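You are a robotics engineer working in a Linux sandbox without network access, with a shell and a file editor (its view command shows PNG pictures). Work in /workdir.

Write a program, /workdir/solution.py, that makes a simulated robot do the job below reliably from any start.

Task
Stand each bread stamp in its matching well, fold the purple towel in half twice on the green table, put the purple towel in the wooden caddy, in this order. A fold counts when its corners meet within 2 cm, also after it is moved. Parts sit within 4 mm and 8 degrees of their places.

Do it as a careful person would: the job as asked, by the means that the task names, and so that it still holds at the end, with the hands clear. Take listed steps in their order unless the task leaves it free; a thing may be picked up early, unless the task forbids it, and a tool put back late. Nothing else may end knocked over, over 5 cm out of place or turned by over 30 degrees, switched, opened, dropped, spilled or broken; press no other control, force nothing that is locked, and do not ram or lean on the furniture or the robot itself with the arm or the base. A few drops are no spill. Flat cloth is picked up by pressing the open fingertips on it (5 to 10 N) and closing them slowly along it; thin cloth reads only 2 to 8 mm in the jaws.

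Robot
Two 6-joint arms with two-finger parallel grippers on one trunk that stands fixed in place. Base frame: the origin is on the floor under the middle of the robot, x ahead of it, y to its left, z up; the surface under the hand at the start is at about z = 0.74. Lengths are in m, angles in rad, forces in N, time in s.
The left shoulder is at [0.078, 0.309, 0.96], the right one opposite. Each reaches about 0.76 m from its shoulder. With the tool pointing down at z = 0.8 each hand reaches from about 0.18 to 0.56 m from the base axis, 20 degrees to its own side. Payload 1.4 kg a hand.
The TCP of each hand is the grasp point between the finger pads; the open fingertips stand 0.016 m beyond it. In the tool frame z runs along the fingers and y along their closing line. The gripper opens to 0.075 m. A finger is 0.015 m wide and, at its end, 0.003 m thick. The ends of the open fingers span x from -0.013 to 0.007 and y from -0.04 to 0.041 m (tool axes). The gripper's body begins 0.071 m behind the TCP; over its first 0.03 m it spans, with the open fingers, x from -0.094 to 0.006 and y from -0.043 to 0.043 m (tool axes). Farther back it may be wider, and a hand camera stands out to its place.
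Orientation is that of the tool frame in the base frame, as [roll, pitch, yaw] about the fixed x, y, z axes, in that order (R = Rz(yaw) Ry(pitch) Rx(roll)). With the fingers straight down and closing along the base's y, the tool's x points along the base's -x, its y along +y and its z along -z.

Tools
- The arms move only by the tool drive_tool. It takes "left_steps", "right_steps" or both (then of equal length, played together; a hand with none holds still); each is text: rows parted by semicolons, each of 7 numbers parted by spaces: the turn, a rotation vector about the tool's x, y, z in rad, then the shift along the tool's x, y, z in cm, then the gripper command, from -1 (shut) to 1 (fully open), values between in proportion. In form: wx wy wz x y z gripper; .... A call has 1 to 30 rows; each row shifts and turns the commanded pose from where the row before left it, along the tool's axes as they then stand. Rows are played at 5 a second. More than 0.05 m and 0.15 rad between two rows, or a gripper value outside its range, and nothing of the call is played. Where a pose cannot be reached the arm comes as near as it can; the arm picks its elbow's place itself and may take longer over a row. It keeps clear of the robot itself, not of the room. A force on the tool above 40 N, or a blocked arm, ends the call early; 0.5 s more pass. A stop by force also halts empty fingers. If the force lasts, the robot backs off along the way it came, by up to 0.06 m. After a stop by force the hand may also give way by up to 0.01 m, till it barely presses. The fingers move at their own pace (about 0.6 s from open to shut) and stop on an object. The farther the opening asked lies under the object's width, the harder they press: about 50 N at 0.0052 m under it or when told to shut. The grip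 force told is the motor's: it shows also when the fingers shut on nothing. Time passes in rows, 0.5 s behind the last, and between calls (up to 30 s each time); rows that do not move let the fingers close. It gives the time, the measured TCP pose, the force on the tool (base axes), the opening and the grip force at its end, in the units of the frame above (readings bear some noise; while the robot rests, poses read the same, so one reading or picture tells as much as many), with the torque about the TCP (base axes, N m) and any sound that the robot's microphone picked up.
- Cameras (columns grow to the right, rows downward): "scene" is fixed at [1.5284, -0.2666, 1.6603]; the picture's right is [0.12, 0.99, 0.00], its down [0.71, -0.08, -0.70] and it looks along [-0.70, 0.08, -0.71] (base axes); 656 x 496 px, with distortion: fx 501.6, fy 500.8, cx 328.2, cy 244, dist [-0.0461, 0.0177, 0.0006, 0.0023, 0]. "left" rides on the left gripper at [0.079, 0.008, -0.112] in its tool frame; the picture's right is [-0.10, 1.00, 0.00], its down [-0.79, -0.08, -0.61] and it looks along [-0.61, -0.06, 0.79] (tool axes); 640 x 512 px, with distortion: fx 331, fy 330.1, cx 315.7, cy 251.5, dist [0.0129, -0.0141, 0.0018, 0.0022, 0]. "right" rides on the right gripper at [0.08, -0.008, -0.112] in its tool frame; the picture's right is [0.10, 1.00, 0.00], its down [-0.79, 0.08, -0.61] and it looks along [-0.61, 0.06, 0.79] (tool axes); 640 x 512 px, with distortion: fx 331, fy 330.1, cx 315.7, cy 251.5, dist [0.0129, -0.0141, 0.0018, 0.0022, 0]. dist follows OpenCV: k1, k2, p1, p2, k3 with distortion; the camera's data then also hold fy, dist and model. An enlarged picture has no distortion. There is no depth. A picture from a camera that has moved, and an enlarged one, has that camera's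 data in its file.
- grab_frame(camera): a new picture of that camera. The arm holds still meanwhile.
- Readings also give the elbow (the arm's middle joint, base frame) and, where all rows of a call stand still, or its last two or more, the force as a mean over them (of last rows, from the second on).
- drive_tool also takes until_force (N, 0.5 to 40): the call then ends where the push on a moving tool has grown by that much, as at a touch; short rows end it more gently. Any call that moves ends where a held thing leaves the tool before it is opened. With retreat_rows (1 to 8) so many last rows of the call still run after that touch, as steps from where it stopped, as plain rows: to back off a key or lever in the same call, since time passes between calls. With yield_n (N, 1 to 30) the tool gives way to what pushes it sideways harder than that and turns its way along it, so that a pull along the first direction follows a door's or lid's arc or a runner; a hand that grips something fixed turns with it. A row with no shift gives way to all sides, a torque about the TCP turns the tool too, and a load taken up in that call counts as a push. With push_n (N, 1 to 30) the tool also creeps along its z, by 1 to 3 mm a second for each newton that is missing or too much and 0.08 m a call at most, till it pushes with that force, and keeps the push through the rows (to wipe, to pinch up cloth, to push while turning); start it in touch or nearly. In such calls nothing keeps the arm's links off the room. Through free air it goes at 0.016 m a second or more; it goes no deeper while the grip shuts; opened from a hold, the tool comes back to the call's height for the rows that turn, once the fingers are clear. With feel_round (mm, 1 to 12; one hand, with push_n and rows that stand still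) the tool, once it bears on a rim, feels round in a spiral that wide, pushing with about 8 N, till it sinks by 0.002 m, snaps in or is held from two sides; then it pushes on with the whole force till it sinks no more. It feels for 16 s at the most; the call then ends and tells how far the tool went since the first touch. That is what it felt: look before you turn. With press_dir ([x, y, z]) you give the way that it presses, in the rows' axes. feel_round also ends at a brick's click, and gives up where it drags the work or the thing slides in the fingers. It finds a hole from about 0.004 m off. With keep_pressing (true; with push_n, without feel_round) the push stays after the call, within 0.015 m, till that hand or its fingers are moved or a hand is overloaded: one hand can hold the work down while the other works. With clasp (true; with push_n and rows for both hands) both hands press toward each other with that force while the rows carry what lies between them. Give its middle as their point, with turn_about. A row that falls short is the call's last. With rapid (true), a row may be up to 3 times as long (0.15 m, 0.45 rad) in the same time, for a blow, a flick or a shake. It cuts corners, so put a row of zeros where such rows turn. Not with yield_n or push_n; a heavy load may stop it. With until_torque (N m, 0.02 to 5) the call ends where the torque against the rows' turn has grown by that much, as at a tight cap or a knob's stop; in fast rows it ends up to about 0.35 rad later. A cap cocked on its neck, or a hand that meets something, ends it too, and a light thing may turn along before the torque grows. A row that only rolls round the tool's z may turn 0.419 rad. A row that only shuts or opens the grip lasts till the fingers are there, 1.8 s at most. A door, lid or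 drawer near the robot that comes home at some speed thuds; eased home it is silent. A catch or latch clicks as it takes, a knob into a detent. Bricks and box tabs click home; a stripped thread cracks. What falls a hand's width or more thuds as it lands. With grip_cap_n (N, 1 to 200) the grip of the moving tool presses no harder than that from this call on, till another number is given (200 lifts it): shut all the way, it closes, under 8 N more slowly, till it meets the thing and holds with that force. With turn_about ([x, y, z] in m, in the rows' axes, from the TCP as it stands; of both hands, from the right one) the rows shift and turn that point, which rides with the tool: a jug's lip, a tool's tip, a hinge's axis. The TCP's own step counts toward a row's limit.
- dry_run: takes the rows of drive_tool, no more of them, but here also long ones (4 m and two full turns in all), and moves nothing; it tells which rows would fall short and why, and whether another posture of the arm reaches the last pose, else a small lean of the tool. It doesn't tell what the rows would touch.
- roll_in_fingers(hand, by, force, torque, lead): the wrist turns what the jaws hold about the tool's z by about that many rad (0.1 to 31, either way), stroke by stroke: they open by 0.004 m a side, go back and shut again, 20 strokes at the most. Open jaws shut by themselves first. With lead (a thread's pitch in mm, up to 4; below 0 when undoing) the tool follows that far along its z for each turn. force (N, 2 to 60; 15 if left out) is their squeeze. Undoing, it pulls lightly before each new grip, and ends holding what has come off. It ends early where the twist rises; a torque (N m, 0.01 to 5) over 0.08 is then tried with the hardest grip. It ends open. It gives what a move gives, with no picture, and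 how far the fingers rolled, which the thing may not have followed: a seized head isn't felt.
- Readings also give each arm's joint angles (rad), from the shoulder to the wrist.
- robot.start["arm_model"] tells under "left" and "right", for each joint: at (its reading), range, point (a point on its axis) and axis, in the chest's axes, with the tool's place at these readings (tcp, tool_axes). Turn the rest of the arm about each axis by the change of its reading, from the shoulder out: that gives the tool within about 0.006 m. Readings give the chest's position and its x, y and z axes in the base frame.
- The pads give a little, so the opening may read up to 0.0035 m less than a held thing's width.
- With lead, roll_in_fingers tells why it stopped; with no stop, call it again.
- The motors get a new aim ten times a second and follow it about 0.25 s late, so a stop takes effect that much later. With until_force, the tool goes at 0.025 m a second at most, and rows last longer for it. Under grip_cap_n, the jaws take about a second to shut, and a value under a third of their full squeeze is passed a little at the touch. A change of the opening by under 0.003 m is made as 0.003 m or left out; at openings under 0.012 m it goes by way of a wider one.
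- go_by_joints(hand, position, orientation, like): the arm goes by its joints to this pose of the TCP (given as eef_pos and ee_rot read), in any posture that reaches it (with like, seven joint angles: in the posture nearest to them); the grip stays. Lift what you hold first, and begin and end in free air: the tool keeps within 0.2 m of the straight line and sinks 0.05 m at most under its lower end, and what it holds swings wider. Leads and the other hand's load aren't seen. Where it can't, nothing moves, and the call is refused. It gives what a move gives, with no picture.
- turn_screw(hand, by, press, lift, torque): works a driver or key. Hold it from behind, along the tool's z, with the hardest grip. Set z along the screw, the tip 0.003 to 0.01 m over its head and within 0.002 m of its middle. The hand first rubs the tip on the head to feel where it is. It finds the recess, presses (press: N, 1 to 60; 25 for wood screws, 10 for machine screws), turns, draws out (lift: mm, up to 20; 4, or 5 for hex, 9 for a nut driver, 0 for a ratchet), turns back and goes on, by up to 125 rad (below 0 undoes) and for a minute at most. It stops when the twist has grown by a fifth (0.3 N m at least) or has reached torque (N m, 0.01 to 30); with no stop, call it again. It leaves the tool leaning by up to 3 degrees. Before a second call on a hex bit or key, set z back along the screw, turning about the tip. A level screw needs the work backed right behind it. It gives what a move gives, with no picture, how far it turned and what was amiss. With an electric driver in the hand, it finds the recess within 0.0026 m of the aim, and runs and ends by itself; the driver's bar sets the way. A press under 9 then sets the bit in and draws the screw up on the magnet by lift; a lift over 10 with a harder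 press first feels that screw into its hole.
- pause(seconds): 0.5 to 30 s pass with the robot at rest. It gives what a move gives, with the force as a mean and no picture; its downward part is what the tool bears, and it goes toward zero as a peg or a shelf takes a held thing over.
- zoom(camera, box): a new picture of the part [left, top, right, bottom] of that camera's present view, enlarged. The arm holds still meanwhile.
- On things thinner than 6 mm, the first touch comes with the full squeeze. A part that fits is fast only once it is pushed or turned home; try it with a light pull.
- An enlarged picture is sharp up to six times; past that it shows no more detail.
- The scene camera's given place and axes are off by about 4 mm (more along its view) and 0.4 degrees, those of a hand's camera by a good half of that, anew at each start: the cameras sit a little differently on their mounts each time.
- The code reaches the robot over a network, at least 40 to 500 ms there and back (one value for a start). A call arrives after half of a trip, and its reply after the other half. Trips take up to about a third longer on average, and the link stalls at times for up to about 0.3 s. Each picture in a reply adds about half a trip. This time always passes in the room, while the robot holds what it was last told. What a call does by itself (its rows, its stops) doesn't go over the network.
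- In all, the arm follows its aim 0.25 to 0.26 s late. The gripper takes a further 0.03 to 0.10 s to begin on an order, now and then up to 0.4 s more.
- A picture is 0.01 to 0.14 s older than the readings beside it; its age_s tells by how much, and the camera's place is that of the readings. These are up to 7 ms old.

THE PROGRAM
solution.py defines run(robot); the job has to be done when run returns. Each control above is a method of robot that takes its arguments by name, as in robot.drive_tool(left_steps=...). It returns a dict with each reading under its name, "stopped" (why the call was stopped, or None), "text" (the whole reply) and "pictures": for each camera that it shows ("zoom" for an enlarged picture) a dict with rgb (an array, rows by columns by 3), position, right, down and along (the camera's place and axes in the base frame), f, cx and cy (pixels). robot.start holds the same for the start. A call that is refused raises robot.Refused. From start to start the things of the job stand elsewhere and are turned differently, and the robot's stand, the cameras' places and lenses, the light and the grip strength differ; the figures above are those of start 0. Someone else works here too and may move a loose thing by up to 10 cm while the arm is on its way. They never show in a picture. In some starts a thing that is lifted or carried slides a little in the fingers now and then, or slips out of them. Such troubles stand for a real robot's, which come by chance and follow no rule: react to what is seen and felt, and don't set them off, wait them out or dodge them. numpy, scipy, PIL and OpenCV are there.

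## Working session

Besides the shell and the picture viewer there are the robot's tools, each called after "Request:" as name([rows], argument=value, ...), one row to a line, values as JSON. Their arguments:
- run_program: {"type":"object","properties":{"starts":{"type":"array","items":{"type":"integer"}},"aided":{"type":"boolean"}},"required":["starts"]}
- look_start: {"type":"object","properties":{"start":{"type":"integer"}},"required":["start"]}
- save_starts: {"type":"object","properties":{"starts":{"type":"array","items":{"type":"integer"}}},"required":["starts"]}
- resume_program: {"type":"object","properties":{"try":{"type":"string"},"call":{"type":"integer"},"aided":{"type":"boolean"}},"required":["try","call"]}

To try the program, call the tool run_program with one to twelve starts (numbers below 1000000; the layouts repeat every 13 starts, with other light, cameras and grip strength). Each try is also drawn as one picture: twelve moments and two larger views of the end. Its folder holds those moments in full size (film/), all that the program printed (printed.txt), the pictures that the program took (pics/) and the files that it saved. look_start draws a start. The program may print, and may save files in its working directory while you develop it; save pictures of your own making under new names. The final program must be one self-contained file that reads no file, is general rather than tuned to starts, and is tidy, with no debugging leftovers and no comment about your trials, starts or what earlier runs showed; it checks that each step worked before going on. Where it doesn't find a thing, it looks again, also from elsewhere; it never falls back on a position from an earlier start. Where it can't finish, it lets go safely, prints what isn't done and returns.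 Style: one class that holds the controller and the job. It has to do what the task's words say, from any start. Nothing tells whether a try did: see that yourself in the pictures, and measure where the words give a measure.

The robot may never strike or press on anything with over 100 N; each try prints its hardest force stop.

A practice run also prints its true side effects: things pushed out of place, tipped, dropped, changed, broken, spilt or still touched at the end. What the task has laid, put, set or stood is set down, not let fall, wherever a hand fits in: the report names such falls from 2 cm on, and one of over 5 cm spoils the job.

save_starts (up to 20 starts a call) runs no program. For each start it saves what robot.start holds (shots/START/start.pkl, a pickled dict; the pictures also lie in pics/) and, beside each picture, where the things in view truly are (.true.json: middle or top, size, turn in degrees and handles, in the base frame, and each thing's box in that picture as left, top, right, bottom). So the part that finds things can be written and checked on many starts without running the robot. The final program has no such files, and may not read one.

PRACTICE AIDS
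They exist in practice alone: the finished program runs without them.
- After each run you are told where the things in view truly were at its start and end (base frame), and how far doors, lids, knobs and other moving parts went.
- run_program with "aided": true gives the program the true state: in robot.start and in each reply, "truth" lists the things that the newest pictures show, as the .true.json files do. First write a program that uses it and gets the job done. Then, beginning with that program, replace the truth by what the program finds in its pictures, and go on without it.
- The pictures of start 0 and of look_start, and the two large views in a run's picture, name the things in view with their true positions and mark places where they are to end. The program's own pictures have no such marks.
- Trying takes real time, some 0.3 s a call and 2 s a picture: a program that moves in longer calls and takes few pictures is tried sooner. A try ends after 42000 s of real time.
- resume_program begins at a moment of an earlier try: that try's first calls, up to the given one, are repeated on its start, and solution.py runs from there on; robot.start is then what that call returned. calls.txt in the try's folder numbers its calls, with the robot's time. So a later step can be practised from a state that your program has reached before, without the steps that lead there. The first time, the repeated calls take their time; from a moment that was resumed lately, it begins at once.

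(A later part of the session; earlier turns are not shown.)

```bash
cd /workdir; cat src/a_head.py
```

```text
"""Stands five bread stamps in their wells, folds a towel twice and lays it in the caddy.

Things are found by fitting their known shapes to the pictures. The caddy also serves as the
target against which the scene camera and the joints of both arms are calibrated.
Lengths are in m and angles in rad, in the base frame unless a comment says otherwise.
"""
from collections import namedtuple
from contextlib import suppress
from itertools import product
from types import SimpleNamespace as Record

import cv2
import numpy as np
from scipy.optimize import least_squares
from scipy.spatial.transform import Rotation
from scipy.stats import theilslopes

X, Y, Z = np.eye(3)
TABLE_Z, TABLE_LENGTH = 0.74, 1.2

LEFT, RIGHT = "left", "right"
SIDE = {LEFT: 1, RIGHT: -1}
JOINT_RANGE = np.array([[-2.58, 3.01], [-1.53, 2.05], [0.04, 3.05], [-1.53, 1.53], [0.04, 3.1], [-2.05, 2.05]])
JOINT_STIFFNESS = np.array([80, 80, 80, 10, 10, 10])  # N m per rad
UPPER_ARM, FOREARM = 0.264, np.array([0.245, 0, 0.06])
WRIST_TO_TCP = np.array([0.044, 0, 0.1663])
FINGERTIP = np.array([-0.003, 0, 0.016])
FULL_OPENING = 0.075
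CHEST_CLEAR = 0.19  # the least x of a wrist in front of the chest
HAND = np.zeros(3), np.eye(3)  # the tool's pose in its own frame
FINGER_SECTIONS = ((0.016, -0.007, 0.003), (0.008, -0.012, 0.005), (0, -0.018, 0.007), (-0.01, -0.027, 0.01), (-0.02, -0.036, 0.013),
                   (-0.03, -0.047, 0.017), (-0.04, -0.06, 0.022), (-0.052, -0.094, 0.026), (-0.068, -0.094, 0.027))  # z, least x, thickness
FINGER_ENDS = np.array([[0.003, 0.04, 0.016], [0.003, -0.04, 0.016]])  # as a hand's camera sees them, in tool axes

# The five stamps and their wells go by their colours, from the largest to the smallest.
RED, YELLOW, WHITE, GREEN, BLUE, WOOD, TABLE, BOARD, GREY, PURPLE, SHADED_WOOD, SHADED_TABLE = range(12)
STAMP_NAMES = ("largest", "large", "medium", "small", "smallest")
HEAD_RADIUS = np.array([0.027, 0.0235, 0.02, 0.017, 0.014])
WELLS = np.array([[x, 0.101, 0.008] for x in (-0.1034, -0.0388, 0.0188, 0.0704, 0.1165)])
COMPARTMENT = 0.138, 0.096  # half the length and the breadth of the towel's place in the caddy
TOWEL_WIDTH, TOWEL_LENGTH, STRIP_LENGTH = 0.317, 0.46, 0.465
HOVER = 0.06  # how far from a stamp the open hand stops to look at it
OVERHANG = 0.0175  # how far a hem may jut past the table's edge and still stay level
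HALF_SPAN = 0.175  # from the open towel's middle to where a hand takes it

# Each colour as a chain of regressions on g = log(green), r = log(red) - g and b = log(blue) - g:
# mean and spread of g; mean, slope on g and spread of r; mean, slopes on g and r, spread of b.
COLOURS = np.float32([
    [3.48, 0.45, 1.30, -0.25, 0.15, -0.37, 0.08, -0.09, 0.12],
    [4.52, 0.45, 0.42, -0.28, 0.07, -1.43, -0.38, -1.64, 0.19],
    [4.89, 0.33, 0.11, -0.16, 0.05, -0.18, 0.00, -1.04, 0.05],
    [4.24, 0.45, -0.67, -0.19, 0.19, -0.85, 0.05, 0.16, 0.12],
    [3.81, 0.45, -0.37, -0.12, 0.17, 0.34, -0.07, -0.52, 0.08],
    [4.71, 0.40, 0.38, -0.33, 0.07, -0.67, -0.10, -1.12, 0.17],
    [5.05, 0.35, -0.25, 0.20, 0.08, -0.21, 0.15, 0.00, 0.07],
    [5.12, 0.22, 0.15, -0.22, 0.04, -0.37, 0.10, -1.57, 0.05],
    [3.65, 0.42, 0.06, 0.01, 0.07, -0.13, 0.05, -0.06, 0.09],
    [4.55, 0.45, 0.44, -0.35, 0.11, 0.40, -0.10, 0.59, 0.08],
    [3.60, 0.35, 0.36, 0.35, 0.16, -0.68, -0.08, 0.00, 0.10],
    [3.60, 0.40, -0.21, -0.16, 0.07, -0.30, 0.00, 0.00, 0.05]])


# A stage of a move: the TCP's pose, the jaws' opening, a downward push in N and the least number of
# rows to take for it. What is None stays as it was.
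Step = namedtuple("Step", "position axes opening push rows", defaults=[None] * 5)


# What an arm's readings miss: offsets of its joints, a shift of its base, and a turn and a shift of its camera.
JOINTS, BASE, CAMERA_TURN, CAMERA_SHIFT = slice(0, 6), slice(6, 9), slice(9, 12), slice(12, 15)
ERROR_SPREAD = np.r_[0.004, 0.004, 0.004, 0.06, 0.04, 0.05, np.repeat([0.05, 0.003], 3), 0.002, 0.002, 0.003]


class Trouble(Exception):
    """A step did not go as planned."""


# ---------------------------------------------------------------- geometry and kinematics

def turn(vector):
    return cv2.Rodrigues(np.asarray(vector, float))[0]


def turn_between(start, end):
    """The rotation vector, in the axes of start, that leads to end."""
    return Rotation.from_matrix(start.T @ end).as_rotvec()


def unit(vector):
    return vector / np.linalg.norm(vector, axis=-1, keepdims=True)


def heading(vector):
    return np.arctan2(vector[1], vector[0])


def level(angle):
    return np.array([np.cos(angle), np.sin(angle), 0])


def angle_between(start, end):
    """The turn about z that leads from one direction to another."""
    return heading(turn(-heading(start) * Z) @ end)


def flat(point):
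    return np.array([point[0], point[1], TABLE_Z])


def tool_axes(azimuth, tilt, roll=0.0):
    """Fingers down, then tilted to point toward the azimuth, then rolled about themselves."""
    return turn(azimuth * Z) @ turn(-tilt * Y) @ np.diag([-1.0, 1, -1]) @ turn(roll * Z)


def edge_axes(inward, lean, tilt):
    """Jaws closing across an edge; the fingers tilt along it and then lean to point inward."""
    along = np.cross(inward, Z)
    return turn(lean * along) @ tool_axes(heading(along), tilt)


def fingertips(position, axes):
    return position + axes @ FINGERTIP


def tips_at(point, axes, *rest, **named):
    """The step that brings the middle of the fingertips to a point."""
    return Step(point - axes @ FINGERTIP, axes, *rest, **named)


def between(start, end, part):
    position, opening, push = (old + part * (new - old) for old, new in
                               ((start.position, end.position), (start.opening, end.opening), (start.push, end.push)))
    return Step(position, start.axes @ turn(part * turn_between(start.axes, end.axes)), opening, push)


def shoulder(hand):
    return np.array([0.06, 0.3 * SIDE[hand], 0.96])


def pose_of(hand, q):
    """The position and axes of the TCP at these joint angles."""
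    side = SIDE[hand]
    axes = turn(-side * q[0] * Z)
    position = shoulder(hand) + axes @ (0.02 * X)
    for angle, link in ((q[1], UPPER_ARM * Z), (q[2] - np.pi / 2, FOREARM), (q[3], 0.074 * X)):
        axes = axes @ turn(angle * Y)
        position = position + axes @ link
    axes = axes @ turn(side * (q[4] - np.pi / 2) * Z) @ turn(-side * q[5] * X) @ turn(np.pi / 2 * Y)
    return position + axes @ WRIST_TO_TCP, axes


def joints_of(hand, position, axes, offsets=0):
    """The joint angles for one pose or many, and the room they leave to their limits (below 0: out of reach)."""
    x, y, z = np.moveaxis(position - axes @ WRIST_TO_TCP - shoulder(hand), -1, 0)
    (_, jaw_x, tool_x), (_, jaw_y, tool_y), (_, jaw_z, tool_z) = np.moveaxis(axes, (-2, -1), (0, 1))
    azimuth = np.arctan2(y, x)
    tool, jaw = (tool_x + 1j * tool_y) / np.exp(1j * azimuth), (jaw_x + 1j * jaw_y) / np.exp(1j * azimuth)
    lean = np.arcsin(np.clip(tool.imag, -1, 1))
    pitch = (np.arctan2(-tool_z, tool.real) + np.pi / 2) % (2 * np.pi) - np.pi / 2
    pitched = (jaw.real + 1j * jaw_z) * np.exp(1j * pitch)
    roll = np.arctan2(pitched.imag, jaw.imag * np.cos(lean) - pitched.real * np.sin(lean))
    out, up = np.hypot(x, y) - 0.02 - 0.074 * np.cos(pitch), z + 0.074 * np.sin(pitch)
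    span, fore = np.hypot(out, up), np.linalg.norm(FOREARM)
    bend = np.arccos(np.clip((span ** 2 - UPPER_ARM ** 2 - fore ** 2) / (2 * UPPER_ARM * fore), -1, 1))
    lift = np.arctan2(out, up) - np.arctan2(fore * np.sin(bend), UPPER_ARM + fore * np.cos(bend))
    elbow, side = bend + np.arctan2(FOREARM[2], FOREARM[0]), SIDE[hand]
    q = np.stack([-side * azimuth, lift, elbow, pitch - lift - elbow + np.pi / 2, np.pi / 2 + side * lean, -side * roll], -1) - offsets
    return q, np.minimum(10 * (UPPER_ARM + fore - span), np.minimum(q - JOINT_RANGE[:, 0], JOINT_RANGE[:, 1] - q).min(-1))


# ---------------------------------------------------------------- shapes
# A body has axes R and an origin t. It consists of cones (x, y, r0, z0, r1, z1, colour) around
# its z and of boxes (two corners, colour). Colour -1 marks a surface of no definite colour.

def lathe(x, y, profile, colours):
    return [(x, y, *profile[i], *profile[i + 1], colour) for i, colour in enumerate(colours)]


def caddy_body(axes, origin):
    cones = []
    for kind, ((x, y, floor), r) in enumerate(zip(WELLS, HEAD_RADIUS)):
        ring = [(r + 0.0043, floor), (r + 0.0043, 0.0246), (r + 0.003, 0.0247), (r + 0.0005, floor)]
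        cones += lathe(x, y, ring, [kind] * 3)
    x, y, wall, floor, top = 0.1448, 0.14, 0.0065, 0.008, 0.0288
    walls = [(-x, at, x, at + wall) for at in (-y, 0.062, y - wall)] + [(at, -y, at + wall, y) for at in (-x, x - wall)]
    boxes = [(-x, -y, 0, x, y, floor, SHADED_WOOD)]
    boxes += [(x0, y0, top - 1e-5, x1, y1, top, WOOD) for x0, y0, x1, y1 in walls]
    boxes += [(x0, y0, floor, x1, y1, top - 1e-5, SHADED_WOOD) for x0, y0, x1, y1 in walls]
    return Record(R=axes, t=origin, cones=np.array(cones), boxes=np.array(boxes))


def board_body(axes, origin):
    return Record(R=axes, t=origin, cones=np.zeros((0, 7)), boxes=np.array([[-0.16, -0.04, 0, 0.16, 0.04, 0.01, BOARD]]))


def stamp_profile(kind):
    """Radius and height along a stamp, from the ends of its pins to the end of its handle."""
    r = HEAD_RADIUS[kind]
    return np.array([(0, 0), (r - 0.002, 0.0001), (r - 0.002, 0.0099), (r, 0.01), (r, 0.0183), (r, 0.0256), (r, 0.0262),
                     (0.0086, 0.036), (0.0132, 0.0697), (0.0124, 0.0864), (0.0067, 0.092), (0, 0.0921)])


def stamp_body(kind, axes, origin):
    cones = lathe(0, 0, stamp_profile(kind), [-1, -1, -1, WOOD, kind] + [WOOD] * 6)
    return Record(R=axes, t=origin, cones=np.array(cones), boxes=np.zeros((0, 7)), kind=kind)


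def placed(body, points):
    return points @ body.R.T + body.t


def covers(body, points):
    """Whether these points lie over the base of the caddy or over the board."""
    return (abs((points - body.t) @ body.R[:, :2]) < body.boxes[0, 3:5]).all(-1)


def carried(body, start, end):
    """A body as it lies after its holder has moved from one pose to another."""
    spin = end[1] @ start[1].T
    return Record(**{**vars(body), "R": spin @ body.R, "t": end[0] + spin @ (body.t - start[0])})


# ---------------------------------------------------------------- pictures

def make_view(picture):
    """An undistorted picture with its camera (K, R, t) and each pixel's chance of each colour."""
    matrix = np.array([[picture["f"], 0, picture["cx"]], [0, picture.get("fy", picture["f"]), picture["cy"]], [0, 0, 1]])
    rgb = picture["rgb"]
    if picture.get("dist") is not None:
        rgb = cv2.undistort(rgb, matrix, np.array(picture["dist"], float))
    image = cv2.GaussianBlur(rgb.astype(np.float32), (0, 0), 0.7)
    axes = Rotation.from_matrix(np.stack([picture[name] for name in ("right", "down", "along")], 1)).as_matrix()
    return Record(image=image, chance=colour_chances(image), K=matrix, R=axes, t=np.array(picture["position"], float))


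def colour_chances(image):
    """How well each pixel suits each colour, from 0 to 1, after balancing the picture on the table's green."""
    red, green, blue = cv2.split(np.log(image + 6))
    tones = np.array([green, red - green, blue - green])
    table = (tones[0] > 4.3) & (tones[1] < -0.1) & (abs(tones[2] + 0.2) < 0.25)
    if table.mean() > 0.03:
        tones -= 0.7 * (np.median(tones[:, table], axis=1) - COLOURS[TABLE, [0, 2, 5]])[:, None, None]
    chance = []
    for g0, g_spread, r0, r_on_g, r_spread, b0, b_on_g, b_on_r, b_spread in COLOURS:
        g, r, b = tones[0] - g0, tones[1] - r0, tones[2] - b0
        miss = (g / g_spread) ** 2 + ((r - r_on_g * g) / r_spread) ** 2 + ((b - b_on_g * g - b_on_r * r) / b_spread) ** 2
        chance.append((1 + miss / 8) ** -4.5 / (g_spread * r_spread * b_spread) ** 0.7)
    chance = np.array(chance) / sum(chance) * np.clip((image.max(2) - 8) / 20, 0, 1)
    chance[TABLE] += chance[SHADED_TABLE]
    chance[WOOD] += chance[SHADED_WOOD] + 0.3 * (chance[WHITE] + chance[BOARD] + chance[YELLOW])
    chance[SHADED_WOOD] = np.maximum(chance[WOOD], 0.6 * np.clip((70 - image.max(2)) / 30, 0, 1) * (tones[1] > 0.1))
    return chance


def project(view, points):
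    seen = (points - view.t) @ view.R @ view.K.T
    return seen[..., :2] / np.maximum(seen[..., 2:], 1e-3)


def rays(view, pixels):
    return np.concatenate([pixels, np.ones_like(pixels[..., :1])], -1) @ np.linalg.inv(view.K).T @ view.R.T


def on_level(view, pixels, height):
    ray = rays(view, pixels)
    return view.t + ray * (height - view.t[2]) / np.minimum(ray[..., 2:], -1e-6)


def chance_at(view, colour, pixels):
    """The chance of a colour at these pixels; 0 outside the picture."""
    height, width = view.image.shape[:2]
    x, y = np.moveaxis(np.rint(pixels).astype(int), -1, 0)
    return view.chance[colour, y.clip(0, height - 1), x.clip(0, width - 1)] * ((x >= 0) & (x < width) & (y >= 0) & (y < height))


def cast(view, pixels, bodies):
    """Depth, colour and body index (-1: the table) of what these pixels should show."""
    ray = rays(view, pixels)
    depth = (TABLE_Z - view.t[2]) / np.minimum(ray[:, 2], -1e-6)
    colour, owner = np.full(len(ray), TABLE), np.full(len(ray), -1)
    for index, body in enumerate(bodies):
        eye, way = (view.t - body.t) @ body.R, ray @ body.R + 1e-12
        wx, wy, wz = way.T[:, :, None]
        x, y, r0, z0, r1, z1, colours = body.cones.T
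        slope = (r1 - r0) / (z1 - z0)
        dx, dy, radius = eye[0] - x, eye[1] - y, r0 + slope * (eye[2] - z0)
        a, b = wx ** 2 + wy ** 2 - (slope * wz) ** 2, dx * wx + dy * wy - radius * slope * wz
        root = b * b - a * (dx ** 2 + dy ** 2 - radius ** 2)
        hits = (np.array([-1, 1])[:, None, None] * np.sqrt(abs(root)) - b) / a
        part = (eye[2] + hits * wz - z0) / (z1 - z0)
        hits = np.where((root > 0) & (part >= 0) & (part <= 1) & (hits > 0), hits, np.inf).min(0)
        low, high = (body.boxes[:, :3] - eye) / way[:, None], (body.boxes[:, 3:6] - eye) / way[:, None]
        enter, leave = np.minimum(low, high).max(2), np.maximum(low, high).min(2)
        hits = np.hstack([hits, np.where((enter < leave) & (enter > 0), enter, np.inf)])
        nearer = hits.min(1) < depth
        depth[nearer], owner[nearer] = hits.min(1)[nearer], index
        colour[nearer] = np.r_[colours, body.boxes[:, 6]][hits.argmin(1)[nearer]]
    return depth, colour, owner


def outline(view, body):
    """Points on a body's rims, level edges and silhouette, and their tangents, in its own frame."""
    eye = (view.t - body.t) @ body.R
    gap = 4 * max(np.linalg.norm(eye), 0.15) / view.K[0, 0]
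    points, tangents, lines = [], [], []
    for x, y, r0, z0, r1, z1, _ in body.cones:
        middle = np.array([x, y, 0])
        for radius, z in [(r0, z0), (r1, z1)] if z1 < z0 else [(r0, z0)]:
            angles = np.linspace(0, 2 * np.pi, int(2 * np.pi * radius / gap), endpoint=False)
            around = np.c_[np.cos(angles), np.sin(angles), 0 * angles]
            points.append(middle + radius * around + z * Z)
            tangents.append(np.cross(Z, around))
        grazing = (r0 + (r1 - r0) * (eye[2] - z0) / (z1 - z0)) / np.hypot(eye[0] - x, eye[1] - y)
        if abs(grazing) < 1 and abs(z1 - z0) > 0.002:
            for angle in heading(eye - middle) + np.array([1, -1]) * np.arccos(grazing):
                lines.append((middle + r0 * level(angle) + z0 * Z, middle + r1 * level(angle) + z1 * Z))
    for x0, y0, z0, x1, y1, z1, _ in body.boxes:
        for z in (z0, z1) if z1 - z0 > 0.001 else ():
            corners = np.array([[x0, y0, z], [x1, y0, z], [x1, y1, z], [x0, y1, z]])
            lines += zip(corners, np.roll(corners, 1, 0))
    for start, end in lines:
        count = max(1, int(np.linalg.norm(end - start) / gap))
        points.append(start + (np.arange(count)[:, None] + 0.5) / count * (end - start))
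        tangents.append(np.tile(unit(end - start), (count, 1)))
    return np.vstack(points), np.vstack(tangents)


def expected_edges(view, body, others, shading=False):
    """The outline points that should show as a change of colour, or also those with a change of shade only."""
    points, tangents = outline(view, body)
    pixels = project(view, placed(body, points))
    normals = unit((project(view, placed(body, points + 1e-4 * tangents)) - pixels) @ [[0, 1], [-1, 0]] + 1e-12)
    distance = (placed(body, points) - view.t) @ view.R[:, 2]
    keep = (pixels > 4).all(1) & (pixels < np.array(view.image.shape[1::-1]) - 5).all(1) & (distance > 0.02)
    points, pixels, normals, distance = points[keep], pixels[keep], normals[keep], distance[keep]
    probes = np.vstack([pixels + step * normals for step in (-2, -0.15, 0.15, 2)])
    depth, colour, owner = (found.reshape(4, -1) for found in cast(view, probes, [body, *others]))
    unhidden = depth[1:3].min(0) > distance - 0.002 - 0.004 * (depth[1:3].max(0) > distance + 0.004)
    keep = (colour[1] != colour[2]) & (colour[0] == colour[1]) & (colour[2] == colour[3]) & (colour.min(0) >= 0)
    keep &= unhidden & (owner[1:3] == 0).any(0) & (shading | ~np.isin(colour, (WOOD, SHADED_WOOD)).all(0))
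    return Record(view=view, points=points[keep], pixels=pixels[keep], normals=normals[keep],
                  before=colour[1][keep], after=colour[2][keep])


def match_edges(edges, reach):
    """Where, within reach pixels along its normal, each expected edge is seen, and how surely."""
    view, steps = edges.view, np.arange(-reach - 3, reach + 3.01, 0.5)
    line = (edges.pixels[:, None] + steps[:, None] * edges.normals[:, None]).astype(np.float32)
    before, after = chance_at(view, edges.before[:, None], line), chance_at(view, edges.after[:, None], line)
    fit = np.sqrt(np.maximum(before[:, :-12], before[:, 2:-10]) * np.maximum(after[:, 12:], after[:, 10:-2]))
    shade = np.sqrt(cv2.remap(view.image, line, None, cv2.INTER_LINEAR, borderMode=cv2.BORDER_REPLICATE) + 4)
    change = shade[:, 7:-5] - shade[:, 5:-7]
    change = np.linalg.norm(change - 0.6 * change.mean(2, keepdims=True), axis=2)
    steps, rows, around = steps[6:-6], np.arange(len(line)), np.array([[-1], [0], [1]])
    best = (fit * np.sqrt(change) * (1 - 0.3 * (steps / reach) ** 2)).argmax(1).clip(1, len(steps) - 2)
    for _ in range(2):
        best = (best + change[rows, best + around].argmax(0) - 1).clip(1, len(steps) - 2)
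    low, peak, high = change[rows, best + around]
    offset = steps[best] + 0.5 * np.clip(0.5 * (low - high) / np.minimum(low - 2 * peak + high, -1e-6), -0.5, 0.5)
    edges.found = edges.pixels + offset[:, None] * edges.normals
    edges.weight = np.clip((fit[rows, best] - 0.15) / 0.4, 0, 1)
    return edges


def best_shift(view, body, reach, others=()):
    """The shift of the whole outline that suits the colours best, and its score from 0 to 1."""
    edges = expected_edges(view, body, others)
    if not len(edges.points):
        return np.zeros(2), 0.0
    some = slice(None, None, len(edges.points) // 200 + 1)
    steps = np.arange(-reach, reach + 1, 2)
    shifts = np.array(list(product(steps, steps)))[:, None]
    pixels, across = edges.pixels[some] + shifts, 3 * edges.normals[some]
    score = np.sqrt(chance_at(view, edges.before[some], pixels - across) * chance_at(view, edges.after[some], pixels + across)).mean(1)
    return shifts[score.argmax(), 0], score.max()


def align(views, body, put, start, spread, reaches, others=()):
    """Fits the values with which put() places a body or a camera so that the body's edges lie as seen."""
    values = start = np.array(start, float)
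    for reach in reaches:
        put(values)
        edges = [expected_edges(view, body, others, reach < 4) for view in views]
        edges = [match_edges(one, reach) for one in edges if len(one.points) > 3]
        if not edges:
            return Record(values=values, count=0, share=0.0, certainty=np.zeros((len(start), len(start))))
        weight, scale = np.concatenate([one.weight for one in edges]), max(0.5, reach / 4)

        def misses(trial):
            put(trial)
            return np.concatenate([((project(e.view, placed(body, e.points)) - e.found) * e.normals).sum(1) for e in edges])

        def residuals(trial):
            miss = misses(trial)
            return np.r_[weight * np.sign(miss) * scale * np.sqrt(np.log1p((miss / scale) ** 2)), (trial - start) / spread]

        solution = least_squares(residuals, values, x_scale=0.01, max_nfev=15)
        values = solution.x
    good = (weight > 0.5) & (abs(misses(values)) < 1.2)
    return Record(values=values, count=good.sum(), share=good.mean(), certainty=solution.jac.T @ solution.jac)


def align_camera(view, body, reach, spread=(0.1, 0.02), others=()):
    """Moves a view's camera to where it sees the body as the picture does."""
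    axes, origin = view.R, view.t

    def put(values):
        view.R, view.t = axes @ turn(values[:3]), origin + values[3:]

    shift = best_shift(view, body, reach, others)[0] / view.K[0, 0]
    return align([view], body, put, [shift[1], -shift[0], 0, 0, 0, 0], np.repeat(spread, 3), (14, 8, 4, 3, 2), others)


def align_flat(views, body, reaches=(14, 8, 4, 3, 2), others=()):
    """Slides and turns a body on the table to where the views show it."""
    axes, origin = body.R, body.t

    def put(values):
        body.R, body.t = turn(values[2] * Z) @ axes, origin + [values[0], values[1], 0]

    return align(views, body, put, np.zeros(3), np.array([0.05, 0.05, 0.3]), reaches, others)


def find_rectangle(view, colours, half, height, others=()):
    """Turn and place of the rectangle of these colours and half size that is best ringed by the table."""
    grid = np.stack(np.meshgrid(np.arange(0.1, 1.1, 0.01), np.arange(-0.8, 0.9, 0.01), [height], indexing="ij"), -1)[:, :, 0]
    pixels = project(view, grid)
    hidden = cast(view, pixels.reshape(-1, 2), others)[2].reshape(grid.shape[:2]) >= 0
    inside = sum(chance_at(view, one, pixels) for one in colours).clip(0, 1) * ~hidden
    outside = np.maximum(chance_at(view, TABLE, pixels), hidden)
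    cells = np.stack(np.meshgrid(*[np.arange(-26, 27) * 0.01] * 2, indexing="ij"), -1)
    best = []
    for angle in np.radians(np.arange(-90, 90, 4)):
        beyond = (abs(cells @ turn(angle * Z)[:2, :2]) - half).max(-1)
        masks = np.float32([beyond < 0, (beyond > 0.01) & (beyond < 0.03)])
        score = sum(cv2.filter2D(seen, -1, mask / mask.sum(), borderType=cv2.BORDER_CONSTANT) for seen, mask in zip((inside, outside), masks))
        best.append((score.max(), angle, score.argmax()))
    _, angle, index = max(best)
    return turn(angle * Z), np.append(grid.reshape(-1, 3)[index, :2], TABLE_Z)


def fingertip_pixels(views):
    """Where a hand's pictures show the ends of its dark open fingers, or None."""
    light, seen = np.sqrt(np.max([view.image.max(2) for view in views], 0)), []
    for column, row in project(Record(K=views[0].K, R=views[0].mount[0], t=views[0].mount[1]), FINGER_ENDS).astype(int) - 20:
        patch = light[row:row + 40, column:column + 40]
        dark, bright = np.percentile(patch, [10, 55])
        finger = np.clip(2 * (bright - patch) / (bright - dark + 1e-6) - 0.5, 0, 1)
        finger *= cv2.dilate(np.uint8(largest_patch(finger > 0.5)), np.ones((3, 3)))
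        area = finger.sum(1).cumsum()
        if area[0] > 0 or area[-1] < 100 or bright - dark < 2:
            return None
        seen.append([column + np.interp(40, area, (finger @ np.arange(40)).cumsum()) / 40, row + np.interp(40, area, np.arange(40))])
    return np.array(seen)


def largest_patch(mask):
    count, labels, stats, _ = cv2.connectedComponentsWithStats(mask.astype(np.uint8))
    return labels == 1 + stats[1:, cv2.CC_STAT_AREA].argmax() if count > 1 else mask


def table_grid(middle, half, cell, height=0.002):
    """Points in rows along y and columns along x around a point of the table."""
    xs, ys = (at + cell * np.arange(-round(reach / cell), round(reach / cell) + 1) for at, reach in zip(middle, half))
    return np.stack(np.meshgrid(xs, ys, [TABLE_Z + height], indexing="ij"), -1)[:, :, 0]


def from_above(view, grid):
    """The chances of the towel's ground, of its stripes and of the table at the points of a grid."""
    pixels = project(view, grid).astype(np.float32)
    layers = view.chance[PURPLE], view.chance[WHITE] + view.chance[BOARD], view.chance[TABLE]
    return np.stack([cv2.remap(layer.astype(np.float32), pixels, None, cv2.INTER_LINEAR) for layer in layers], -1)


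def near_right_corner(view, point):
    """The corner of the table that is nearest to the robot and on its right."""
    grid = table_grid(point, (0.4, 0.9), 0.002, 0)
    seen = from_above(view, grid)
    top = largest_patch(cv2.morphologyEx(np.uint8(seen[..., 0] + seen[..., 2] > 0.5), cv2.MORPH_CLOSE, np.ones((9, 1))))
    near, right = grid[top.argmax(0)[top.any(0)], 0, 0], grid[0, top.argmax(1)[top.any(1)], 1]
    return flat([np.percentile(near, 30), np.median(right)])


def edge_beside(view, point, inward):
    """Moves a point that is nearly on the table's edge onto it, if a hand's camera above the table shows enough of the edge."""
    along, depth = np.arange(-0.25, 0.25, 0.002), np.arange(-0.025, 0.025, 0.0005)
    seen = from_above(view, flat(point) + along[:, None, None] * np.cross(inward, Z) + depth[:, None] * inward)
    top = seen[..., 2] > 0.5
    clear = top[:, -10:].all(1) & ~top[:, :10].any(1) & (seen[..., 0] < 0.5).all(1)
    return flat(point) + inward * (theilslopes(depth[-top[clear].sum(1)], along[clear])[1] if clear.sum() > 40 else 0)


def towel_points(view, middle, height=0.002, half=(0.35, 0.4), rim=True):
    """The points of a 1 mm grid around a place at which the view shows the towel, with its light rim or only as far as it is purple."""
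    grid = table_grid(middle, half, 0.001, height)
    seen, disc = from_above(view, grid), cv2.getStructuringElement(cv2.MORPH_ELLIPSE, (29, 29))
    purple = cv2.morphologyEx(np.uint8(seen[..., 0] > 0.5), cv2.MORPH_OPEN, np.ones((3, 3))) * (grid[..., 0] > 0.2)
    near = cv2.dilate(purple, disc)
    cloth = near * (seen[..., 0] + seen[..., 1] > 0.5) if rim else cv2.erode(near, disc)
    cloth = cv2.morphologyEx(cv2.morphologyEx(cloth, cv2.MORPH_CLOSE, np.ones((5, 5))), cv2.MORPH_OPEN, np.ones((3, 3)))
    return grid[largest_patch(cloth > 0)]


def corner_of(points, way):
    """The corner of a patch of points that lies farthest along a diagonal way."""
    if not len(points):
        raise Trouble("a corner is not seen where it should be")
    reach = points @ unit(way)
    return flat(points[reach > reach.max() - 0.003].mean(0) + 0.003 * unit(way))


def border_of(points, through, way, half=0.015):
    """Where a patch of points ends along a way, going by a band around the line through a point."""
    along, beside = (points - through) @ way, (points - through) @ np.cross(Z, way)
    lanes = [along[abs(beside - at) < 0.001] for at in np.arange(-half, half, 0.002)]
    ends = [lane.max() for lane in lanes if len(lane)]
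    if len(ends) < len(lanes) / 2:
        raise Trouble("an edge is not seen where it should be")
    return flat(through + np.median(ends) * way)


def rectangle_of(points, way):
    """The rectangle around a patch of points, along its main axes; its length is taken along the one that is nearest to a way."""
    main = heading(np.linalg.eigh(np.cov(points[:, :2].T))[1][:, 1])
    along = max((level(main + side * np.pi / 2) for side in range(4)), key=lambda side: side @ way)
    axes = np.array([along, np.cross(along, Z)])
    low, high = np.percentile(points @ axes.T, [1, 99], axis=0)
    length, breadth = (high - low) / 0.98
    return Record(middle=flat((low + high) / 2 @ axes), along=along, across=axes[1], length=length, breadth=breadth)


def cloth_shift(close_view, view, point):
    """How far the cloth around a point lies, in a close view, from where another view has it."""
    close, wide = from_above(close_view, table_grid(point, (0.08, 0.08), 0.001)), from_above(view, table_grid(point, (0.1, 0.1), 0.001))
    close, wide = (cv2.GaussianBlur(seen, (0, 0), 1.5) for seen in (close, wide))
    both = cv2.matchTemplate(wide.sum(2), close.sum(2), cv2.TM_CCORR)
    score = cv2.matchTemplate(wide, close, cv2.TM_CCORR) / np.maximum(both, 500)
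    shifts = table_grid(np.zeros(2), (0.02, 0.02), 0.001)[..., :2]
    best = np.unravel_index((score - 15 * (shifts ** 2).sum(2)).argmax(), score.shape)
    return np.append(-shifts[best], 0), score[best]
```

```bash
cd /workdir; cat src/a_stamps.py src/a_clear.py src/b_job.py
```

```text
# ---------------------------------------------------------------- finding the stamps

def axes_along(way):
    """The least turn that takes z to this direction."""
    normal = np.cross(Z, way)
    return turn(normal / (np.linalg.norm(normal) + 1e-12) * np.arccos(np.clip(way[2], -1, 1)))


def lowest_point(kind, ways):
    """How far above its origin a stamp ends downward, for these directions from its head to its handle."""
    radius, along = stamp_profile(kind).T
    return (along * ways[..., 2:] - radius * np.hypot(ways[..., :1], ways[..., 1:2])).min(-1)


def resting_way(kind, angle):
    """The direction from head to handle of a stamp that lies flat."""
    return unit(level(angle) - (HEAD_RADIUS[kind] - 0.0124) / 0.06 * Z)


def stamp_likeness(views, kind, origins, ways):
    """How well the views' colours suit a stamp at each of these origins and directions."""
    r, total = HEAD_RADIUS[kind], 0
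    band = np.array([[0.022, r * np.sin(angle), r * np.cos(angle)] for angle in np.linspace(-1, 1, 5)])
    wood = np.array([[0.031, 0, 0.6 * r], [0.045, 0, 0], [0.06, 0, 0], [0.075, 0.008, 0], [0.075, -0.008, 0], [0.087, 0, 0]])
    beside = np.array([[0.055, 0.017, 0], [0.055, -0.017, 0], [0.08, 0.018, 0], [0.08, -0.018, 0], [0.102, 0, 0],
                       [0.02, r + 0.005, 0], [0.02, -r - 0.005, 0]])
    for view in views:
        side = unit(np.cross(ways, view.t - origins))
        frames = np.stack([ways, side, np.cross(side, ways)], 1)
        banded, wooden, clear = (project(view, origins[:, None] + points @ frames) for points in (band, wood, beside))
        banded = (chance_at(view, kind, banded).mean(1) - 0.5 * chance_at(view, kind, np.hstack([wooden[:, 1:], clear])).mean(1)).clip(0)
        wooden = (chance_at(view, WOOD, wooden) + 0.5 * chance_at(view, YELLOW, wooden) - 0.3 * chance_at(view, BOARD, wooden)).clip(0, 1)
        total += (0.1 + banded) * wooden.mean(1) ** 2 * (1.3 - chance_at(view, WOOD, clear).mean(1))
    return total


def stamp_guesses(views, kind, others, allowed):
    """Likely poses of a stamp: its band is put on streaks of its colour, and its handle every way that it can rest."""
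    ways = [Z] + [resting_way(kind, angle) for angle in np.arange(0, 6.2, 0.2)]
    ways = np.array(ways + [turn(tilt * level(angle)) @ Z for tilt in (0.35, 1.3, 1.9) for angle in np.arange(0, 6.2, 0.4 / np.sin(tilt))])
    origins, guesses = [], []
    for view in views:
        streak = (cv2.blur(view.chance[kind], (3, 3)) - cv2.blur(view.chance[kind], (17, 17)))[::2, ::2]
        pixels = 2.0 * np.argwhere(streak > 0.12)[np.argsort(-streak[streak > 0.12]), ::-1]
        pixels = pixels[allowed(on_level(view, pixels, TABLE_Z + 0.025))]
        _, colour, owner = cast(view, pixels, others)
        pixels = pixels[(colour != kind) & ~np.isin(owner, [i for i, body in enumerate(others) if not len(body.boxes)])][:300]
        sight = unit(rays(view, pixels))[:, None]
        front = 0.022 * ways + HEAD_RADIUS[kind] * unit(np.cross(ways, np.cross(ways, sight)))
        for floor in TABLE_Z + np.array([0, 0.01]):
            depth = (floor - lowest_point(kind, ways) + front[..., 2] - view.t[2]) / sight[..., 2]
            origins.append((view.t + depth[..., None] * sight - front).reshape(-1, 3))
    origins = np.vstack(origins)
    ways = np.tile(ways, (len(origins) // len(ways), 1))
    scores = stamp_likeness(views, kind, origins, ways) * allowed(origins + 0.06 * ways) * np.where(ways[:, 2] == 1, 1.2, 1)
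    while len(guesses) < 6 and scores.max(initial=0) > 0.3 * max([score for score, _ in guesses], default=0.05):
        origin, way = origins[scores.argmax()], ways[scores.argmax()]
        guesses.append((scores.max(), stamp_body(kind, axes_along(way), origin)))
        scores *= (np.linalg.norm(origins - origin, axis=1) > 0.012) | (ways @ way < 0.95)
    return [stamp for _, stamp in guesses]


def align_stamp(views, stamp, others, reaches, shift=0.004, spin=0.1):
    """Moves a stamp to where the views show it, as far as is likely for these spreads of its shift and its turn."""
    axes, middle = stamp.R, placed(stamp, 0.05 * Z)

    def put(values):
        stamp.R = turn(values[3:]) @ axes
        stamp.t = middle + values[:3] - 0.05 * stamp.R[:, 2]

    return align(views, stamp, put, np.zeros(6), np.r_[shift * np.ones(3), spin * np.ones(3)], reaches, others)


def let_rest(views, stamp, others):
    """Makes a stamp that nearly stands or lies flat do so exactly, on what is under it."""
    middle, way = placed(stamp, 0.05 * Z), stamp.R[:, 2]
    floor = TABLE_Z + max([body.boxes[0, 5] for body in others if len(body.boxes) and covers(body, stamp.t + 0.02 * way)], default=0)
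    for wanted in (Z, resting_way(stamp.kind, heading(way))):
        if wanted @ way > 0.993 and abs(stamp.t[2] + lowest_point(stamp.kind, way) - floor) < 0.007:
            stamp.R, stamp.t = axes_along(wanted), flat(middle - 0.05 * wanted) + (floor - TABLE_Z - lowest_point(stamp.kind, wanted)) * Z
            align_stamp(views, stamp, others, (5, 2), [0.005, 0.005, 1e-6], [1e-5, 1e-5, 0.1])


def score_stamp(views, stamp, others, reaches):
    """Fits a stamp to the views; returns how well its outline and its colours then suit them."""
    share = align_stamp(views, stamp, others, reaches).share
    return share * stamp_likeness(views, stamp.kind, stamp.t[None], stamp.R[None, :, 2])[0]


def find_stamp(views, kind, others, allowed):
    """The stamp of this kind that suits the views best, with its score."""
    guesses = stamp_guesses(views, kind, others, allowed)
    for stamp in guesses:
        stamp.score = score_stamp(views, stamp, others, (6, 4, 2))
    return max(guesses, key=lambda stamp: stamp.score, default=Record(score=0))


# ---------------------------------------------------------------- keeping clear

def hand_points(opening):
    """Points on the fingers, the gripper's body and the camera, in the tool's frame."""
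    points = []
    for z, back, thickness in FINGER_SECTIONS:
        for x, y in product(np.linspace(back, 0.008, int((0.008 - back) / 0.013) + 2), opening / 2 + np.array([0, thickness])):
            points += [(x, y, z), (x, -y, z)]
    points += product(np.linspace(-0.094, 0.006, 8), np.linspace(-0.043, 0.043, 6), [-0.071])
    points += product((-0.094, 0.006), np.linspace(-0.043, 0.043, 6), [-0.087])
    points += product(np.linspace(-0.015, 0.07, 8), (-0.008, 0.008), [-0.117])
    points += [(x, y, z) for x, z in ((0.073, -0.12), (0.092, -0.107), (0.103, -0.124)) for y in (-0.02, -0.007, 0.007, 0.02)]
    return np.array(points)


def stamp_points(stamp):
    """Points on a stamp's surface."""
    rings = [[radius * level(angle) + along * Z for angle in np.arange(12) * np.pi / 6] for radius, along in stamp_profile(stamp.kind)]
    return placed(stamp, np.vstack([rings[i] for i in (1, 3, 6, 8, 10)]))


def gaps(points, bodies):
    """Roughly how far points stay from the table and from these bodies, up to 2 cm."""
    gap = np.minimum(points[..., 2] - TABLE_Z, 0.02)
    for body in bodies:
        near = points[..., 2] < body.t[2] + (0.05 if len(body.boxes) else 0.115)
        local = (points[near] - body.t) @ body.R
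        if len(body.boxes):
            found = np.maximum(body.boxes[:, :3] - local[:, None], local[:, None] - body.boxes[:, 3:6]).max(2).min(1)
        else:
            radius, along = stamp_profile(body.kind)[1:-1].T
            found = np.maximum(np.hypot(*local.T[:2]) - np.interp(local[:, 2], along, radius), abs(local[:, 2] - 0.046) - 0.046)
        gap[near] = np.minimum(gap[near], found)
    return gap


def hand_gaps(positions, axes, opening, bodies):
    """How far the hand stays from everything at each pose; its fingertips may come down to what a thing lies on."""
    points = hand_points(opening)
    return gaps(positions[:, None] + points @ axes.transpose(0, 2, 1) + 0.01 * (points[:, 2:] > -0.015) * Z, bodies).min(1)


def backing(axes):
    """The way along which the open fingers leave a stamp, and come to it."""
    return unit(Z - axes[..., 2])

# ---------------------------------------------------------------- the controller and the job

class Job:
    def __init__(self, robot):
        self.robot, self.reading = robot, robot.start
        self.error = {hand: np.zeros(15) for hand in SIDE}
        self.aim = {hand: self.read_pose(hand) for hand in SIDE}
        self.goal = {hand: Step(*self.aim[hand], FULL_OPENING, 0.0) for hand in SIDE}
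        self.trim = {hand: np.zeros(6) for hand in SIDE}
        self.scene_fix = np.eye(3), np.zeros(3)
        self.overview = self.caddy = self.board = self.table_corner = self.held = self.packet = None
        self.stamps = {}

    # ---- moving

    def read_pose(self, hand):
        return np.array(self.reading[hand + "_eef_pos"]), Rotation.from_euler("xyz", self.reading[hand + "_ee_rot"]).as_matrix()

    def width(self, hand):
        return self.reading[hand + "_width"]

    def true_pose(self, hand, q):
        """Where the tool truly is when the joints read these angles."""
        position, axes = pose_of(hand, q + self.error[hand][JOINTS])
        return position + self.error[hand][BASE], axes

    def joints(self, hand, position, axes):
        """What the joints read when the tool truly is at this pose."""
        return joints_of(hand, position - self.error[hand][BASE], axes, self.error[hand][JOINTS])[0]

    def pose(self, hand):
        """Where the tool truly is."""
        return self.true_pose(hand, joints_of(hand, *self.read_pose(hand))[0])

    def room(self, hand, position, axes):
        """The room to the limits of reach at a true pose; below 0 the pose can't be reached."""
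        return joints_of(hand, position - self.error[hand][BASE], axes, self.error[hand][JOINTS])[1]

    def drive(self, plans, pace=0.045, **options):
        """Leads one hand or both through lists of steps; returns why the robot stopped, or None."""
        rows = {hand: [self.goal[hand]] for hand in plans}
        for stage in zip(*plans.values()):
            count = 1
            for hand, wish in zip(plans, stage):
                start = rows[hand][-1]
                end = start._replace(**{name: value for name, value in wish._asdict().items() if value is not None})
                rows[hand].append(end)
                count = max(count, wish.rows or 1, np.linalg.norm(end.position - start.position) / pace + abs(end.push - start.push) / 4,
                            np.linalg.norm(turn_between(start.axes, end.axes)) / 0.135 + abs(end.push - start.push) / 7)
            for row in rows.values():
                row[-1:] = [between(*row[-2:], part) for part in np.linspace(0, 1, int(np.ceil(count)) + 1)[1:]]
        for hand, row in rows.items():
            if min(self.room(hand, step.position, step.axes) for step in row[1:]) < -0.02:
                raise Trouble(f"the {hand} hand can't reach that far")
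        for first in range(1, len(row), 30):
            steps = {hand + "_steps": ";".join(self.row_to(hand, step) for step in row[first:first + 30]) for hand, row in rows.items()}
            self.reading = self.robot.drive_tool(**steps, **options)
            stop = self.reading["stopped"] or ("out of reach" if "out of reach" in self.reading["text"] else None)
            if stop:
                for hand in plans:
                    self.take_over(hand)
                return stop
        return None

    def lead(self, plans, pace=0.045):
        """Drives through steps that nothing should stop."""
        stop = self.drive(plans, pace)
        if stop:
            raise Trouble(f"a hand was stopped: {stop}")

    def row_to(self, hand, step):
        """The row that leads on to a step. To push down, the soft joints are aimed as far past it as they will yield."""
        q = self.joints(hand, step.position, step.axes) + self.trim[hand]
        if step.push:
            heights = np.array([fingertips(*self.true_pose(hand, q + 1e-4 * one))[2] for one in np.eye(7, 6)])
            q = q - step.push * (heights[:6] - heights[6]) / 1e-4 / JOINT_STIFFNESS
        (position, axes), (old_position, old_axes) = pose_of(hand, q), self.aim[hand]
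        self.aim[hand], self.goal[hand] = (position, axes), step
        row = *turn_between(old_axes, axes), *(100 * (position - old_position) @ old_axes), 2 * step.opening / FULL_OPENING - 1
        return " ".join(f"{value:.5f}" for value in row)

    def take_over(self, hand):
        """Goes on from where the tool is, as the robot does after a stop."""
        self.aim[hand], self.trim[hand] = self.read_pose(hand), np.zeros(6)
        self.goal[hand] = Step(*self.pose(hand), self.goal[hand].opening, 0.0)

    def sweep(self, hand, start, end, count=None):
        """Steps that lead from one step to another by even turns of the joints."""
        first, last = self.joints(hand, *start[:2]), self.joints(hand, *end[:2])
        count = count or int(abs(last - first).max() / 0.25) + 1
        return [Step(*self.true_pose(hand, q), end.opening, end.push) for q in np.linspace(first, last, count + 1)[1:]]

    def swing(self, targets):
        """Sweeps of equal length that lead each hand to its target."""
        count = max(len(self.sweep(hand, self.goal[hand], target)) for hand, target in targets.items())
        return {hand: self.sweep(hand, self.goal[hand], target, count) for hand, target in targets.items()}

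    def rest_pose(self, hand):
        position = np.array([0.24, 0.42 * SIDE[hand], 1.06])
        return position, tool_axes(heading(position - shoulder(hand)), 0.3)

    def park(self, *hands):
        self.drive(self.swing({hand: Step(*self.rest_pose(hand), FULL_OPENING) for hand in hands}))

    # ---- looking

    def scene_view(self, point=None, width=None):
        """A picture from the scene camera: all of it, or enlarged to this width around a point."""
        if point is None:
            picture = self.robot.grab_frame(camera="scene")["pictures"]["scene"]
        else:
            size = np.array(self.overview.image.shape[1::-1])
            half = np.minimum(width * self.overview.K[0, 0] / np.linalg.norm(point - self.overview.t) / 2, size[0] / 2) * size / size[0]
            middle = np.clip(project(self.overview, point), half, size - half)
            picture = self.robot.zoom(camera="scene", box=[int(value) for value in (*(middle - half), *(middle + half))])["pictures"]["zoom"]
        view = make_view(picture)
        view.R, view.t = self.scene_fix[0] @ view.R, view.t + self.scene_fix[1]
        if point is None:
            self.overview = view
        return view

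    def hand_view(self, hand):
        view = make_view(self.robot.grab_frame(camera=hand)["pictures"][hand])
        position, axes = self.read_pose(hand)
        view.hand, view.joints = hand, joints_of(hand, position, axes)[0]
        view.mount = axes.T @ view.R, (view.t - position) @ axes
        view.R, view.t = self.hand_camera(view)
        return view

    def mounted(self, view):
        """The true axes and place, in the tool's frame, of the camera that took a hand's picture."""
        (axes, origin), error = view.mount, self.error[view.hand]
        return axes @ turn(error[CAMERA_TURN]), origin + axes @ error[CAMERA_SHIFT]

    def hand_camera(self, view):
        (position, axes), (mount_axes, mount_origin) = self.true_pose(view.hand, view.joints), self.mounted(view)
        return axes @ mount_axes, position + axes @ mount_origin

    def look_at(self, hand, point, distance, tilt=0.0, roll=0.0, swerve=0.0):
        """A hand's picture that has the point in the part that the fingers leave free."""
        for swerve, tilt, distance in product(swerve * np.linspace(1, 0, 6), np.arange(tilt, 1.2, 0.1), distance + np.arange(3) * 0.05):
            axes = tool_axes(heading(point - shoulder(hand)) + swerve, tilt, roll)
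            position = point - axes @ (distance * np.array([-0.34, 0, 0.94]) + [0.079, 0, -0.112])
            if position[2] > TABLE_Z + 0.15 and self.room(hand, position, axes) > 0.08:
                self.drive({hand: self.swing({hand: Step(position, axes, FULL_OPENING)})[hand] + [Step(rows=1)]})
                return self.hand_view(hand)
        raise Trouble(f"the {hand} hand has no view of {point.round(2)}")

    # ---- calibration

    def find_caddy(self):
        """Finds the caddy with the scene camera; returns the enlarged view of it."""
        axes, origin = find_rectangle(self.scene_view(), (WOOD, WHITE), (0.145, 0.14), TABLE_Z + 0.015)
        view, fits = self.scene_view(origin, 0.62), []
        for quarter in range(4):
            caddy = caddy_body(axes @ turn(quarter * np.pi / 2 * Z), origin)
            caddy.t = on_level(view, project(view, origin) + best_shift(view, caddy, 24)[0], TABLE_Z)
            align_flat([view], caddy, (14, 8, 4))
            fits.append((best_shift(view, caddy, 0)[1], caddy))
        score, self.caddy = max(fits, key=lambda fit: fit[0])
        if score < 0.45:
            raise Trouble("the caddy was not found")
        align_flat([view], self.caddy, (3, 2))
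        return view

    def calibrate(self):
        """Finds the errors of both arms and of the scene camera, and the caddy's place, from views of the caddy."""
        self.park(*SIDE)
        scene, sightings, finger_ends = self.find_caddy(), [], []
        for hand in (RIGHT, LEFT):
            views = [self.hand_view(hand)]
            for distance, tilt, roll in ((0.36, 0.0, 0.0), (0.3, 0.5, 0.8), (0.32, 0.4, -0.8)):
                views.append(self.look_at(hand, placed(self.caddy, 0.03 * Y), distance, tilt, roll))
                fit = align_camera(views[-1], self.caddy, 50)
                if fit.share > 0.5 and fit.count > 250:
                    spread = np.linalg.inv(fit.certainty) + np.diag(np.repeat([0.002, 0.0006], 3) ** 2)
                    sightings.append((views[-1], np.linalg.cholesky(np.linalg.inv(spread)).T))
                    self.fit_errors(sightings, finger_ends)
            pixels = fingertip_pixels(views)
            finger_ends += [(views[0], pixels)] * (pixels is not None)
            self.park(hand)
        if min(sum(view.hand == hand for view, _ in sightings) for hand in SIDE) < 2:
            raise Trouble("the hands' cameras don't see the caddy well")
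        axes, origin = scene.R, scene.t
        shift, spin = self.fit_errors(sightings, finger_ends)
        self.caddy.R, self.caddy.t = spin @ self.caddy.R, self.caddy.t + shift
        align_camera(scene, self.caddy, 50, (0.01, 0.012))
        self.scene_fix = scene.R @ axes.T @ self.scene_fix[0], scene.t - origin + self.scene_fix[1]
        self.table_corner = near_right_corner(self.scene_view(), self.caddy.t)

    def fit_errors(self, sightings, finger_ends):
        """Fits the arms' errors to where the hands' cameras saw the caddy and their own fingers.

        Returns the shift and the turn of the caddy that go with them.
        """
        def residuals(values):
            self.error = {LEFT: values[:15], RIGHT: values[15:30]}
            shift, spin = np.array([*values[30:32], 0]), turn(values[32] * Z)
            misses = [values / np.r_[ERROR_SPREAD, ERROR_SPREAD, 0.015, 0.015, 0.006]]
            for hand in SIDE:  # pointing down ahead of its shoulder, a hand is within millimetres of where it reads
                ahead = shoulder(hand) + [0.34, 0, -0.11]
                misses.append((self.true_pose(hand, joints_of(hand, ahead, tool_axes(0, 0))[0])[0] - ahead) / 0.004)
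            for view, weight in sightings:
                axes, origin = self.hand_camera(view)
                misses.append(weight @ np.r_[turn_between(spin @ view.R, axes), origin - spin @ (view.t - self.caddy.t) - self.caddy.t - shift])
            for view, pixels in finger_ends:
                axes, origin = self.mounted(view)
                misses.append((project(Record(K=view.K, R=axes, t=origin), FINGER_ENDS) - pixels).ravel() / 0.5)
            return np.concatenate(misses)

        solution = least_squares(residuals, np.zeros(33), x_scale=0.01, loss="soft_l1", f_scale=2)
        self.fit_log = solution
        residuals(solution.x)
        for hand in SIDE:
            self.goal[hand] = Step(*self.true_pose(hand, joints_of(hand, *self.aim[hand])[0]), *self.goal[hand][2:])
        return np.array([*solution.x[30:32], 0]), turn(solution.x[32] * Z)
```

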